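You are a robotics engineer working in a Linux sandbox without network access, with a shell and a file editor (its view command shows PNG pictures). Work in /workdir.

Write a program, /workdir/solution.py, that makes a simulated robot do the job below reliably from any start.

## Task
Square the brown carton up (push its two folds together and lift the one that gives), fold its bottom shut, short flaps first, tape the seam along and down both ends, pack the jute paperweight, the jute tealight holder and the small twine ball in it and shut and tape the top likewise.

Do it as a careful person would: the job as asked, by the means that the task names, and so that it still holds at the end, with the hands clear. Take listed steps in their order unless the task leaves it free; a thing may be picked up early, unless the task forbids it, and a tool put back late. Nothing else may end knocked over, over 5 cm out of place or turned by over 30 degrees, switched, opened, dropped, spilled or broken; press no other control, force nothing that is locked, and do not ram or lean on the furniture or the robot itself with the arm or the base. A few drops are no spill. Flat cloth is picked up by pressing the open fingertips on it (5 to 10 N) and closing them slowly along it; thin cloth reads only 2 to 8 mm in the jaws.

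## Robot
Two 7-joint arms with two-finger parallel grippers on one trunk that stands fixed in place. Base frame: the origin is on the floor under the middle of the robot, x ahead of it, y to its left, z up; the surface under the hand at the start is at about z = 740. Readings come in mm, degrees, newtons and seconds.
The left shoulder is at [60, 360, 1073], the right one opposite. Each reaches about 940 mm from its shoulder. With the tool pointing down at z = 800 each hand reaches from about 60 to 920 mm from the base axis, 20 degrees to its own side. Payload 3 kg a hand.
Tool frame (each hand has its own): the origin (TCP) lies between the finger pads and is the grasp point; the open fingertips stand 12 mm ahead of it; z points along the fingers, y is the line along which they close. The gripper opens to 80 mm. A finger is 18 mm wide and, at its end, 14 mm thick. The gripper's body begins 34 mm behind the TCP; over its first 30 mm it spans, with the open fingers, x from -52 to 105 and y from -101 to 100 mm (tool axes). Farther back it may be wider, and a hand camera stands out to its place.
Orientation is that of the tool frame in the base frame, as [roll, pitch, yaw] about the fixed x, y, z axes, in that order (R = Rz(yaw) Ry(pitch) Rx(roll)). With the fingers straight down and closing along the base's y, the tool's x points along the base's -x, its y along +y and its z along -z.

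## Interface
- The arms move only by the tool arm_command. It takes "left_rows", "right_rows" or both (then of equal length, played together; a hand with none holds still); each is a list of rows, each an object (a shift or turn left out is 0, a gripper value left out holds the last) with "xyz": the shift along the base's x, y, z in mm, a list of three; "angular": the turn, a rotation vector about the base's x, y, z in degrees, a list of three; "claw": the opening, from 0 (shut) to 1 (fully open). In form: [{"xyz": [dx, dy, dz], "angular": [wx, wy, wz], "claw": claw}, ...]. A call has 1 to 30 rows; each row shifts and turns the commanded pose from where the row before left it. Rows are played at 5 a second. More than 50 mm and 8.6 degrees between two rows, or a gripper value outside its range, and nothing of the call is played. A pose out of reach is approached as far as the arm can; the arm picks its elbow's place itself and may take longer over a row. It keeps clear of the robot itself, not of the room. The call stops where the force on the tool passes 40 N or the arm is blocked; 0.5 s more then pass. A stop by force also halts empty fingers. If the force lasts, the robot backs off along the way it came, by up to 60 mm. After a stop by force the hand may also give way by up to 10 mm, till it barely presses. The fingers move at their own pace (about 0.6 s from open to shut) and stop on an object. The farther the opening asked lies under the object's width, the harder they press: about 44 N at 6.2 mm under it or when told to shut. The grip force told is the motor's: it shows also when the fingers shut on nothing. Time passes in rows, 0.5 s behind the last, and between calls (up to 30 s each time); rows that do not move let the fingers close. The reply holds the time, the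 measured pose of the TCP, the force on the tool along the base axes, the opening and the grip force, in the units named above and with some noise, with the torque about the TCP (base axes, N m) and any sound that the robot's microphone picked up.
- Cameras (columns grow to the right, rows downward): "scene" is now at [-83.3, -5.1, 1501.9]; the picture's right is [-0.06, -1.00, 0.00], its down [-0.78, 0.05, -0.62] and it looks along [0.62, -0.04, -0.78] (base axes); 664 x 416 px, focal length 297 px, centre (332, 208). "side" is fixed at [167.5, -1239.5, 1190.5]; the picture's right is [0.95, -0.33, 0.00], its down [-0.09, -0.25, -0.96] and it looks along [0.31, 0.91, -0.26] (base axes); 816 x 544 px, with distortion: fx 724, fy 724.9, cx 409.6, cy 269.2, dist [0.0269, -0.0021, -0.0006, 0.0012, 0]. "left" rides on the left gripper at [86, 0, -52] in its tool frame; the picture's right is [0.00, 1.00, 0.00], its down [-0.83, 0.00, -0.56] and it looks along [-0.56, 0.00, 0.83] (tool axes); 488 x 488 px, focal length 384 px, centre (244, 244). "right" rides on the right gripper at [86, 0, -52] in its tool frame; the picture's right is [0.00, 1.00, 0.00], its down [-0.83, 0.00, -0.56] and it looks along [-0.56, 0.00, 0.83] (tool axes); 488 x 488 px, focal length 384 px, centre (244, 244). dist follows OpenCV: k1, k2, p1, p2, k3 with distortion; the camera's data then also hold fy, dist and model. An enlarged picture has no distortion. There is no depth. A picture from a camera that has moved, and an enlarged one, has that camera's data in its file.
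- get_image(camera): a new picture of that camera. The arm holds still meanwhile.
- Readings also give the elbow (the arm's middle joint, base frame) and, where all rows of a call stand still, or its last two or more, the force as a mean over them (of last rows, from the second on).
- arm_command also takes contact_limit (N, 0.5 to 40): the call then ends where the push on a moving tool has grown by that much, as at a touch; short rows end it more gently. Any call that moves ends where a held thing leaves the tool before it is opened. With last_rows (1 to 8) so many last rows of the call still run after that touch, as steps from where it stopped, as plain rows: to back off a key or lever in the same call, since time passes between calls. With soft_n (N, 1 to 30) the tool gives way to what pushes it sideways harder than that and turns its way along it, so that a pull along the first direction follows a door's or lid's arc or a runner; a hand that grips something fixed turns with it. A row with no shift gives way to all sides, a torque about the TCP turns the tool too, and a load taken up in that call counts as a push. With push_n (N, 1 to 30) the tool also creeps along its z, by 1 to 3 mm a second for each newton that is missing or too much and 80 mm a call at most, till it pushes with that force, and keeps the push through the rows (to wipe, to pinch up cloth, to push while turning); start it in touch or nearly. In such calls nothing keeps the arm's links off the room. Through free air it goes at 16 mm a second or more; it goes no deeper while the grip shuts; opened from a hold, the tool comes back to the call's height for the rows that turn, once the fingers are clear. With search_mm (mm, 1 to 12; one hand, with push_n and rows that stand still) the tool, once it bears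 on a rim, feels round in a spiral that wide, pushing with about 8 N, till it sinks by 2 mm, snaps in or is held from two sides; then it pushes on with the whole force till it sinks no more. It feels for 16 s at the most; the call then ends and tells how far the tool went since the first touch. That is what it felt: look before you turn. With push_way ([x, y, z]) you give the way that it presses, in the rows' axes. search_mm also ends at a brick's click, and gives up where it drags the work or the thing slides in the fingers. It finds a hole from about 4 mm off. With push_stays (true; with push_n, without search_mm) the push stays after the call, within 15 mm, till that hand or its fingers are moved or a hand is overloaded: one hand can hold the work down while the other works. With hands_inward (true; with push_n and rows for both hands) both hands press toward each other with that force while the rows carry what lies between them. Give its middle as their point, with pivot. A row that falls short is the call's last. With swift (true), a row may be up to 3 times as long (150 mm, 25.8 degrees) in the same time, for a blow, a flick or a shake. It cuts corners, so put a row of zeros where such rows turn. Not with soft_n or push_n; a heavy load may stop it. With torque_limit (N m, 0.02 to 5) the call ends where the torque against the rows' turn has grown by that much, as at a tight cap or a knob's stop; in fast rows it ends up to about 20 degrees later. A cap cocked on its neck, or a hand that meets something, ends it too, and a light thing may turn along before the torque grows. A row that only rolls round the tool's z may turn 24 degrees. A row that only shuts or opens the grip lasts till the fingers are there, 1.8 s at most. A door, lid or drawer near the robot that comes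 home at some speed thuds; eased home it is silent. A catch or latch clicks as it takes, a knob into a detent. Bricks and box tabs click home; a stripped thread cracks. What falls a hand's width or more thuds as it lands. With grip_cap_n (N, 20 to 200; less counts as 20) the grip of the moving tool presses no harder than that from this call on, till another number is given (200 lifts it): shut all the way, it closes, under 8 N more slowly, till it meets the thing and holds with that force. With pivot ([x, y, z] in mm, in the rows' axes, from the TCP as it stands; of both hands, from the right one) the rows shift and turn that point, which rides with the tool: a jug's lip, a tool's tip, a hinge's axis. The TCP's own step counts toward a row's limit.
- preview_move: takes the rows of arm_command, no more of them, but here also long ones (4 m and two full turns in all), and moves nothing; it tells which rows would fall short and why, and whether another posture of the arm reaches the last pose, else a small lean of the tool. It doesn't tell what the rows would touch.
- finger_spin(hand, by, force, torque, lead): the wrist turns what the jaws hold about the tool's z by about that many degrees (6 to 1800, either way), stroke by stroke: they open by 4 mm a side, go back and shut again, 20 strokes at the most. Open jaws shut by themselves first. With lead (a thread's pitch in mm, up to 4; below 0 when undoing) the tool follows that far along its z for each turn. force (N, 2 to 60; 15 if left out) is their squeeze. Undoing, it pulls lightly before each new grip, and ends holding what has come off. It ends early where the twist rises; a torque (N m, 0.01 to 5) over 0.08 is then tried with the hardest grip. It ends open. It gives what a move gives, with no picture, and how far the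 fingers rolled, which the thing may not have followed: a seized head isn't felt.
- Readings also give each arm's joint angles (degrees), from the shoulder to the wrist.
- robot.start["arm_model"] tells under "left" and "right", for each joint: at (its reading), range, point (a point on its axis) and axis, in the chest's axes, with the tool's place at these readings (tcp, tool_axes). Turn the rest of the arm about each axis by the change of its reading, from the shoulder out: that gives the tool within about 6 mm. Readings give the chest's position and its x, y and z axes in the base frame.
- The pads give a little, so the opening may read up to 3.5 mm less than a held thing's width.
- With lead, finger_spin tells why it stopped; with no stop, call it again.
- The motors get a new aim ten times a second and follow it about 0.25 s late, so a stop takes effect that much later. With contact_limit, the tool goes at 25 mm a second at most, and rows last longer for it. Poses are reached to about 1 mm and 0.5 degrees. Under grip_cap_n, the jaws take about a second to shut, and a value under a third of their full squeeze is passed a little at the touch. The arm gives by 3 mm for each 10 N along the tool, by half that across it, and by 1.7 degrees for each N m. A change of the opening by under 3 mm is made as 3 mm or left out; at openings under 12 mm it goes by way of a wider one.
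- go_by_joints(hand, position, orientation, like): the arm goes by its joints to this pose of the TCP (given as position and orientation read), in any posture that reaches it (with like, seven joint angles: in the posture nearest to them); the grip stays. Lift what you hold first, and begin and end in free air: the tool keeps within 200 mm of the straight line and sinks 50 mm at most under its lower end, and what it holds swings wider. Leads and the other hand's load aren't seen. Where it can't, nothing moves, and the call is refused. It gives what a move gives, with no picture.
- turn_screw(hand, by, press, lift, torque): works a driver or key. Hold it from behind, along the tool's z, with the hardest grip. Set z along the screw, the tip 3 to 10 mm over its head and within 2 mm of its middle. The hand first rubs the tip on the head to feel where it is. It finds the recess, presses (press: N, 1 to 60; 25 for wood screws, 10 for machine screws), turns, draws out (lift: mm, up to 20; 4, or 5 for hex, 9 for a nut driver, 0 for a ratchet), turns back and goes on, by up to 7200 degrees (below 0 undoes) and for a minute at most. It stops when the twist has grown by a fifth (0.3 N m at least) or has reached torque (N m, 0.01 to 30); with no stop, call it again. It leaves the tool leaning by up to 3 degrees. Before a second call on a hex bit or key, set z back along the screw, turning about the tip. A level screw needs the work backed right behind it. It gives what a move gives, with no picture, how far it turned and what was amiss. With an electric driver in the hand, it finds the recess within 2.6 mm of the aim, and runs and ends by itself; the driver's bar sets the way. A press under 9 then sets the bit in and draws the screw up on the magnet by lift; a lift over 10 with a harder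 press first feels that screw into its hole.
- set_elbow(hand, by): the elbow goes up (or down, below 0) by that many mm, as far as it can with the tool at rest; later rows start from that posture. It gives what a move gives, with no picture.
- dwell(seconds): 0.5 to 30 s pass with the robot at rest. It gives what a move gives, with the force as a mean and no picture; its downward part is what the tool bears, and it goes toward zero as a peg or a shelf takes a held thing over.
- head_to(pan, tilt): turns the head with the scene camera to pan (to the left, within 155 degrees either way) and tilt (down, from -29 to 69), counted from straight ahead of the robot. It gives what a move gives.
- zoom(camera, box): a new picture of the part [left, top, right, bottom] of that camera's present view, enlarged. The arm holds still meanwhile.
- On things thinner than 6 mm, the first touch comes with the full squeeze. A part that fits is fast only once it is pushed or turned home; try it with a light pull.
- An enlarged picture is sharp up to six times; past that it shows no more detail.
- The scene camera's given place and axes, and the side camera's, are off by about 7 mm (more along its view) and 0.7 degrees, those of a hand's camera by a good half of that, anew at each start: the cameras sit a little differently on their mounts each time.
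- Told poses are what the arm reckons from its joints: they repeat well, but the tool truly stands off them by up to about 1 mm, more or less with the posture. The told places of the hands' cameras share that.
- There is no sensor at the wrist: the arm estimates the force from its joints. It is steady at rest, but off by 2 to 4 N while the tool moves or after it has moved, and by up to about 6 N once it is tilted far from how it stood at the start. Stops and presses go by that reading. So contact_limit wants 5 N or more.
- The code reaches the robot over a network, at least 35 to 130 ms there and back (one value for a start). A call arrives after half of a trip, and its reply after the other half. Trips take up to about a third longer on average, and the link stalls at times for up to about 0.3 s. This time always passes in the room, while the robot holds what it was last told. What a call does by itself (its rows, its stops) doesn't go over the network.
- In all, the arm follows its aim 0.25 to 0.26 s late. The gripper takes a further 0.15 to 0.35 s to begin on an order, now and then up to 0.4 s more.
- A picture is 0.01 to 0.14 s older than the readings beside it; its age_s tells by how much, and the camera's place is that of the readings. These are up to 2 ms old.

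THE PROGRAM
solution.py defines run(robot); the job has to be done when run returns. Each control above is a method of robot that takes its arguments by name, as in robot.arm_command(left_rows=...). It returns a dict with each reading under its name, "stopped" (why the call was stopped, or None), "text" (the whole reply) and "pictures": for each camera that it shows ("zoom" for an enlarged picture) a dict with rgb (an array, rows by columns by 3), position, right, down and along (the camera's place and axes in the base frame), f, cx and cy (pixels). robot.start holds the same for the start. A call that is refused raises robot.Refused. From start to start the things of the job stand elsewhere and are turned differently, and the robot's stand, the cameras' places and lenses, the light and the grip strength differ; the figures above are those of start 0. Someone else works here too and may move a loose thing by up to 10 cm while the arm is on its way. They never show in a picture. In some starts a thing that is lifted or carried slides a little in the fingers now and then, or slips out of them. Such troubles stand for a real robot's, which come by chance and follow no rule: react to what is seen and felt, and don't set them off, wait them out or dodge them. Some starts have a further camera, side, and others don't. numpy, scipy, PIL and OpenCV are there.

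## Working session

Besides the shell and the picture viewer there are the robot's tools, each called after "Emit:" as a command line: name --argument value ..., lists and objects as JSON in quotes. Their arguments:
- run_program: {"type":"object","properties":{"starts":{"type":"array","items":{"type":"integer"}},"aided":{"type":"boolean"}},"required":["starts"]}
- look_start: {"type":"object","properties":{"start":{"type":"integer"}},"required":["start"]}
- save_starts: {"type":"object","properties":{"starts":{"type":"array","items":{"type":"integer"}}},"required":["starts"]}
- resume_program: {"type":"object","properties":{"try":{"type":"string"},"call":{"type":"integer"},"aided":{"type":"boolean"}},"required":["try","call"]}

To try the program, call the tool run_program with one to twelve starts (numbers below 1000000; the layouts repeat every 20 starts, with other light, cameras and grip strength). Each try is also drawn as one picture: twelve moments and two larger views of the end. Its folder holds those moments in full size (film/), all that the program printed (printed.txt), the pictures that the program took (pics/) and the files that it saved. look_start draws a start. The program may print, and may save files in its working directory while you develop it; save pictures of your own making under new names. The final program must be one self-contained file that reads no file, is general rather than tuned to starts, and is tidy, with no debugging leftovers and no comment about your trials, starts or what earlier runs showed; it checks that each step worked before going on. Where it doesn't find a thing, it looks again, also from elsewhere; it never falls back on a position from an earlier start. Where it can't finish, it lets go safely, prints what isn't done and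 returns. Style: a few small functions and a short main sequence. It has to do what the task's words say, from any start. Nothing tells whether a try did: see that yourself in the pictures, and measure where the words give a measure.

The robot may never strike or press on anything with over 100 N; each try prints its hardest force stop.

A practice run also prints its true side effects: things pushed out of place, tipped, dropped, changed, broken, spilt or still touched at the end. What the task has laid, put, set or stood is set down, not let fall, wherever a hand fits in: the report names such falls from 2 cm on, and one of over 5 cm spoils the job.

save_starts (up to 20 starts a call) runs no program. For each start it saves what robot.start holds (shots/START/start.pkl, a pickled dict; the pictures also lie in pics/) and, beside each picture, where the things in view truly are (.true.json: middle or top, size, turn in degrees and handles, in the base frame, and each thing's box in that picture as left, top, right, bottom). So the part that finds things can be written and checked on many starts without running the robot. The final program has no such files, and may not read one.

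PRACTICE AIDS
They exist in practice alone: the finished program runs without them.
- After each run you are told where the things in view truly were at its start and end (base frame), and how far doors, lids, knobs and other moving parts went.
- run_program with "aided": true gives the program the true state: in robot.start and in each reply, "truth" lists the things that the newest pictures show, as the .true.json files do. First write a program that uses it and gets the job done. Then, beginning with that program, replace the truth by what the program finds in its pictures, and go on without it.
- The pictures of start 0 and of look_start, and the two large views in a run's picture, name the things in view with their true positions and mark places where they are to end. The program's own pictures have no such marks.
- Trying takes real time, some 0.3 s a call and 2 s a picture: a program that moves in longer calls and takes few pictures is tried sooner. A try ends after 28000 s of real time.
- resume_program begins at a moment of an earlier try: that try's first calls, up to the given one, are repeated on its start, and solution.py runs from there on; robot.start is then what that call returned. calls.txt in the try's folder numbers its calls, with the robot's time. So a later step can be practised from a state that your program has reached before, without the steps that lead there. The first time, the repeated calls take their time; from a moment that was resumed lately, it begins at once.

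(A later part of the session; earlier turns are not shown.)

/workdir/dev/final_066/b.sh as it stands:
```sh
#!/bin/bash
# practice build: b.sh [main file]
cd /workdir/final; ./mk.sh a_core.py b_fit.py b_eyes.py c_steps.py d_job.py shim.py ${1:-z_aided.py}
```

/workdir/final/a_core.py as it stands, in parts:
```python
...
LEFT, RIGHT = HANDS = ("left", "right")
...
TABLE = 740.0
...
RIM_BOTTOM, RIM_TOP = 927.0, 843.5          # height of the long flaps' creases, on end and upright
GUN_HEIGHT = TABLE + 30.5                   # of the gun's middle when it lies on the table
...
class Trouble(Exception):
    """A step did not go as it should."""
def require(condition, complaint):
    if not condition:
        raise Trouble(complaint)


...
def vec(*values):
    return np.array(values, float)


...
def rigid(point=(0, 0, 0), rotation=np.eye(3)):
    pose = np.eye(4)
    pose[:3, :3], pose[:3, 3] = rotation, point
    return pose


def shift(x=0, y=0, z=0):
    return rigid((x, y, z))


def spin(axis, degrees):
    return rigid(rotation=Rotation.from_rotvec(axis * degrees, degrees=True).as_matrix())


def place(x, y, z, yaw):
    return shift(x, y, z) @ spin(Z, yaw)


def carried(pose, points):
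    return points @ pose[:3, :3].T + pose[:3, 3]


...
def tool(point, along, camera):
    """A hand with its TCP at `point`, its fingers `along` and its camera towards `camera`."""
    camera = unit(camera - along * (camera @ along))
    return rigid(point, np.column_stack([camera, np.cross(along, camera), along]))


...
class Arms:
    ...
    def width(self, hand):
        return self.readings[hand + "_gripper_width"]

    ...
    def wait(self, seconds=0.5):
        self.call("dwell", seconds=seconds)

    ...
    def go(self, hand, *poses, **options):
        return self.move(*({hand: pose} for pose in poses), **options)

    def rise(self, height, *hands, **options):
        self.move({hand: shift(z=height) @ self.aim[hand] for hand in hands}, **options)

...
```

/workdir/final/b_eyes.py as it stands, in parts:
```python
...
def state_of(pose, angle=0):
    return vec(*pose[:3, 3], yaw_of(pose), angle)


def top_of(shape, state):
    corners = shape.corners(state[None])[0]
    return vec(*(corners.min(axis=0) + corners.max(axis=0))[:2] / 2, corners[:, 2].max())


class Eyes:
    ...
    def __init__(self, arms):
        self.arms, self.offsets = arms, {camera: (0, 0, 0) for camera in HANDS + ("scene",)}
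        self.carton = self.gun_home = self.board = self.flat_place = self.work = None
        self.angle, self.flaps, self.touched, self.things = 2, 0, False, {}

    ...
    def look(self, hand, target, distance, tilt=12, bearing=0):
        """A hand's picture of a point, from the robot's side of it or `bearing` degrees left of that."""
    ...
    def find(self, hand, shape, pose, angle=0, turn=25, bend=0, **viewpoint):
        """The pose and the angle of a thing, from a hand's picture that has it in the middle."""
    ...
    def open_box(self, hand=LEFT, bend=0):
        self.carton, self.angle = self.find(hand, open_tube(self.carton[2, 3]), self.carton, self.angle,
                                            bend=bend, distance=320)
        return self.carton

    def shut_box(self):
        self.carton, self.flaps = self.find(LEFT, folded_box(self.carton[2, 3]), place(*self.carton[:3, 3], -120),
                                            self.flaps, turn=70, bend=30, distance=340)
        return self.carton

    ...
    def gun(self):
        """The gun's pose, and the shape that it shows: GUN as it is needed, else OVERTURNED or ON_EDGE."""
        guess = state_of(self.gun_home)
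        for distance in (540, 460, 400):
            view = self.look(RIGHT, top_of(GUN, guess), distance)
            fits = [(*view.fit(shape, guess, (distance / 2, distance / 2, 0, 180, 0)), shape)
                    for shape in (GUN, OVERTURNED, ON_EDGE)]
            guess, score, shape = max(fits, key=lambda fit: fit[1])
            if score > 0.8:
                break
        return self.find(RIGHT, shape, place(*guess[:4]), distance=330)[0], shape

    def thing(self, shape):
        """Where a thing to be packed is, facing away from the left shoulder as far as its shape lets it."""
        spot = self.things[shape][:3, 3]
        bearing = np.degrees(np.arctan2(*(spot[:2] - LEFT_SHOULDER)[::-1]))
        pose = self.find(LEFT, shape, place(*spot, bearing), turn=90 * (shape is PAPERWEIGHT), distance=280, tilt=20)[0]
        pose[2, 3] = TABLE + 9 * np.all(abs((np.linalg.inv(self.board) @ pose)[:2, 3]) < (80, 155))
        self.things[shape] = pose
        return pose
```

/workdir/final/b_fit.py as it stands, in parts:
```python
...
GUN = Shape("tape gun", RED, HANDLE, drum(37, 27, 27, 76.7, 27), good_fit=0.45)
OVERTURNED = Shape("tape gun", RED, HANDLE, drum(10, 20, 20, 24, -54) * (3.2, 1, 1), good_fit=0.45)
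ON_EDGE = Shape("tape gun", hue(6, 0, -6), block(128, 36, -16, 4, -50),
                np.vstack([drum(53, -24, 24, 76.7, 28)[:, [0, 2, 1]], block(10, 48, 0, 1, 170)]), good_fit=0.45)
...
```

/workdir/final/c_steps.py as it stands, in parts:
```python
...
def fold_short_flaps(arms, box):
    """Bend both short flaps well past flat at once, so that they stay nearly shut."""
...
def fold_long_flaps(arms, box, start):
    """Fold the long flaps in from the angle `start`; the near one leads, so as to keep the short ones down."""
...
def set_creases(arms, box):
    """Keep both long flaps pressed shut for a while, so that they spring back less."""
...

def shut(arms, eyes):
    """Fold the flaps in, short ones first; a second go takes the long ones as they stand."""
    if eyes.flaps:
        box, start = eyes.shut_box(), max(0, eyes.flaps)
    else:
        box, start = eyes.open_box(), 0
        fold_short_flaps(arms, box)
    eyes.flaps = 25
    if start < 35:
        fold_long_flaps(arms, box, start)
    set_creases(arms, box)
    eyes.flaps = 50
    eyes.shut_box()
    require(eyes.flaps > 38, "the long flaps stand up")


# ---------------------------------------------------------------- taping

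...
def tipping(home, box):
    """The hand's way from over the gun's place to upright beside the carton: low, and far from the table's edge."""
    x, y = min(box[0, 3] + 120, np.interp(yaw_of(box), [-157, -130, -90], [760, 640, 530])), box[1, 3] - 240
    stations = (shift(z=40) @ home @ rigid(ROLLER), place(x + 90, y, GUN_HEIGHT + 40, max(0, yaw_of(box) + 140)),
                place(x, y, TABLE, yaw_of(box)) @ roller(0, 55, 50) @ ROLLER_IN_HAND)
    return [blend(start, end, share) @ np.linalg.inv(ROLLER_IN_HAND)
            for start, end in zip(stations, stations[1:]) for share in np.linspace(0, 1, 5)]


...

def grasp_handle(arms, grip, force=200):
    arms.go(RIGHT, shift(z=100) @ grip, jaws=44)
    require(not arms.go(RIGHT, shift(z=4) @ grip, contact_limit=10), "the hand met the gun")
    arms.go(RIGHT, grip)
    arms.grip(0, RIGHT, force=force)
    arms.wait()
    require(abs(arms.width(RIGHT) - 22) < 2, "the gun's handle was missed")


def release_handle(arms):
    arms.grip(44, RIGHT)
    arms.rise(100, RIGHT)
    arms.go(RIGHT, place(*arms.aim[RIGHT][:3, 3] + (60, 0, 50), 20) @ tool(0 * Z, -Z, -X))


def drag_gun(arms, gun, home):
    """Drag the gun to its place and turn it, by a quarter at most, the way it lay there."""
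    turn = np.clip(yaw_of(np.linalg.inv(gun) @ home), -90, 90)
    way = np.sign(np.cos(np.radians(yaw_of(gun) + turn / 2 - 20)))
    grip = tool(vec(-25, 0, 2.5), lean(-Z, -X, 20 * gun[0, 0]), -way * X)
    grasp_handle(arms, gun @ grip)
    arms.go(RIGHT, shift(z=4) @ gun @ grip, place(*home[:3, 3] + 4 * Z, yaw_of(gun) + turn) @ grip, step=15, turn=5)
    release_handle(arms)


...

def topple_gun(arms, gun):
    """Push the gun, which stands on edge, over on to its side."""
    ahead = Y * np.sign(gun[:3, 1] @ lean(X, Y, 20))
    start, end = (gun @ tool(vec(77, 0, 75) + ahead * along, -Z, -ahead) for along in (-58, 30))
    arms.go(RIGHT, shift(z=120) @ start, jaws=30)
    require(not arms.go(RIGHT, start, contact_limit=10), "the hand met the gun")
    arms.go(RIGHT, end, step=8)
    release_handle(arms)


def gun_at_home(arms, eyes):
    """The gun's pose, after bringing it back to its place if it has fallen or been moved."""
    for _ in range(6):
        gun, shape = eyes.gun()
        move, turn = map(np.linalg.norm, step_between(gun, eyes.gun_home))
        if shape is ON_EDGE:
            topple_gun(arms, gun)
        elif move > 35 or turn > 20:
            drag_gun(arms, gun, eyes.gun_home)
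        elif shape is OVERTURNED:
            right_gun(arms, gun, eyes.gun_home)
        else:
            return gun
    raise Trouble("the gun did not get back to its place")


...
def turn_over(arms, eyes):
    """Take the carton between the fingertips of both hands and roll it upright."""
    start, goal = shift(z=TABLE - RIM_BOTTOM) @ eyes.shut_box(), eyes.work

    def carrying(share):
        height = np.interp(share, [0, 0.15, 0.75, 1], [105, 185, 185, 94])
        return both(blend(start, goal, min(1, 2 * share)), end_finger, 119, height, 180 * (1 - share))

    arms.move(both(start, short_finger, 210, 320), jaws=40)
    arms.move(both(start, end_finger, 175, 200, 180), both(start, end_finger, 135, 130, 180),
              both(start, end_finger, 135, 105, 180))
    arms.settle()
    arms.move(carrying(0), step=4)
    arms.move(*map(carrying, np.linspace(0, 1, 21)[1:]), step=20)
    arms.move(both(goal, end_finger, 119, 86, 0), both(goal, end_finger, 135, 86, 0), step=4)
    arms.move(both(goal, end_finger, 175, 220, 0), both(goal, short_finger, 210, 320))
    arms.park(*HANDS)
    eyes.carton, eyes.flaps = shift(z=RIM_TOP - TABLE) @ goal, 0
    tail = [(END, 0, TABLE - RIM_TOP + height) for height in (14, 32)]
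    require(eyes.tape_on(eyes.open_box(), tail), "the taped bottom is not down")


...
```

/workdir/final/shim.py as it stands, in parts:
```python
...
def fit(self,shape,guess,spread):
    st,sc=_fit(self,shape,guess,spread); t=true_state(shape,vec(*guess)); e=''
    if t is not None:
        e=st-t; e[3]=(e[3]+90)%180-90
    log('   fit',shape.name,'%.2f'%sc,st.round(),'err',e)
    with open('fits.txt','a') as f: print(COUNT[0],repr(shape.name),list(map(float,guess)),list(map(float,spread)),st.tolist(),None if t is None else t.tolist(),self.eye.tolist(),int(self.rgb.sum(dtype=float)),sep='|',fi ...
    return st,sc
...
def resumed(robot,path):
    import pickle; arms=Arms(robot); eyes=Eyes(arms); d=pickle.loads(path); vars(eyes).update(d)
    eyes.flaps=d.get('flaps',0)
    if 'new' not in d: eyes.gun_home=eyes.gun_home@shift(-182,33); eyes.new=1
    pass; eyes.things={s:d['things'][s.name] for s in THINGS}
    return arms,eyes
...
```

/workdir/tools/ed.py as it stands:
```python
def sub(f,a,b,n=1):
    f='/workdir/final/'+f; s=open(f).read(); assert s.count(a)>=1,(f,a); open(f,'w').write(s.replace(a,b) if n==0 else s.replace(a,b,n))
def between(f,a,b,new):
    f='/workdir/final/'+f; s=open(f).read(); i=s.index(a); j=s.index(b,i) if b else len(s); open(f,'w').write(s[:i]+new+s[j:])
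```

```bash
cd /workdir && python3 - <<'P'
exec(open('/workdir/tools/ed.py').read())
between('c_steps.py','def shut(arms, eyes):','# ---------------------------------------------------------------- taping','''def shut(arms, eyes):
    """Fold the flaps in, short ones first; a second go takes the long ones as they stand."""
    if eyes.flaps is None:
        fold_short_flaps(arms, eyes.open_box())
        eyes.flaps = 0
    box = eyes.shut_box()
    if eyes.flaps < 35:
        start, eyes.flaps = eyes.flaps * (eyes.flaps > 12), 25
        fold_long_flaps(arms, box, start)
    eyes.flaps = 50
    set_creases(arms, box)
    eyes.shut_box()
    require(eyes.flaps > 38, "the long flaps stand up")


''')
sub('c_steps.py','shift(z=RIM_TOP - TABLE) @ goal, 0','shift(z=RIM_TOP - TABLE) @ goal, None')
sub('b_eyes.py','self.things = 2, 0, False, {}','self.things = 2, None, False, {}')
sub('shim.py',"eyes.flaps=d.get('flaps',0)","eyes.flaps=d.get('flaps') or None")
between('c_steps.py','def grasp_handle','def drag_gun','''def grasp_gun(arms, grip, width=22, force=200):
    """Take the gun from above where it is `width` wide."""
    arms.go(RIGHT, shift(z=100) @ grip, jaws=width + 22)
    require(not arms.go(RIGHT, shift(z=4) @ grip, contact_limit=10), "the hand met the gun")
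    arms.go(RIGHT, grip)
    arms.grip(0, RIGHT, force=force)
    arms.wait()
    require(abs(arms.width(RIGHT) / width - 1) < 0.12, "the gun was missed")


def release_gun(arms):
    arms.grip(min(80, arms.width(RIGHT) + 22), RIGHT)
    arms.rise(100, RIGHT)
    arms.go(RIGHT, place(*arms.aim[RIGHT][:3, 3] + (60, 0, 50), 20) @ tool(0 * Z, -Z, -X))


''')
between('c_steps.py','def topple_gun','def gun_at_home','''def topple_gun(arms, gun, home):
    """Take the gun, which stands on edge, by its roll, bring it to its place and tip it over there."""
    grip = tool(vec(62, 0, 62), -Z, -X)
    over_home = rigid(carried(home, vec(62, 0, 70)), (gun @ grip)[:3, :3])
    grasp_gun(arms, gun @ grip, width=55)
    arms.go(RIGHT, shift(z=8) @ gun @ grip, over_home, over_home @ spin(X, 40), step=15, turn=5)
    release_gun(arms)


''')
sub('c_steps.py','topple_gun(arms, gun)\n','topple_gun(arms, gun, eyes.gun_home)\n')
sub('c_steps.py','grasp_handle','grasp_gun',0); sub('c_steps.py','release_handle','release_gun',0)
sub('c_steps.py','min(box[0, 3] + 120,','min(box[0, 3] + 70,')
sub('c_steps.py','place(x + 90, y, GUN_HEIGHT + 40','place(x + 120, y, GUN_HEIGHT + 40')
between('b_eyes.py','        guess = state_of(self.gun_home)\n','    def thing(','''        for leftwards in (0, 220, 440):
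            guess = state_of(shift(y=leftwards) @ self.gun_home)
            for distance in (540, 460, 400):
                view = self.look(RIGHT, top_of(GUN, guess), distance)
                fits = [(*view.fit(shape, guess, (distance / 2, distance / 2, 0, 180, 0)), shape)
                        for shape in (GUN, OVERTURNED, ON_EDGE)]
                guess, score, shape = max(fits, key=lambda fit: fit[1])
                if score > 0.8:
                    break
            if score > shape.good_fit:
                return self.find(RIGHT, shape, place(*guess[:4]), distance=330)[0], shape
        raise Trouble("the tape gun was not found")

''')
P
final/b.sh
```

```text
(no output)
```

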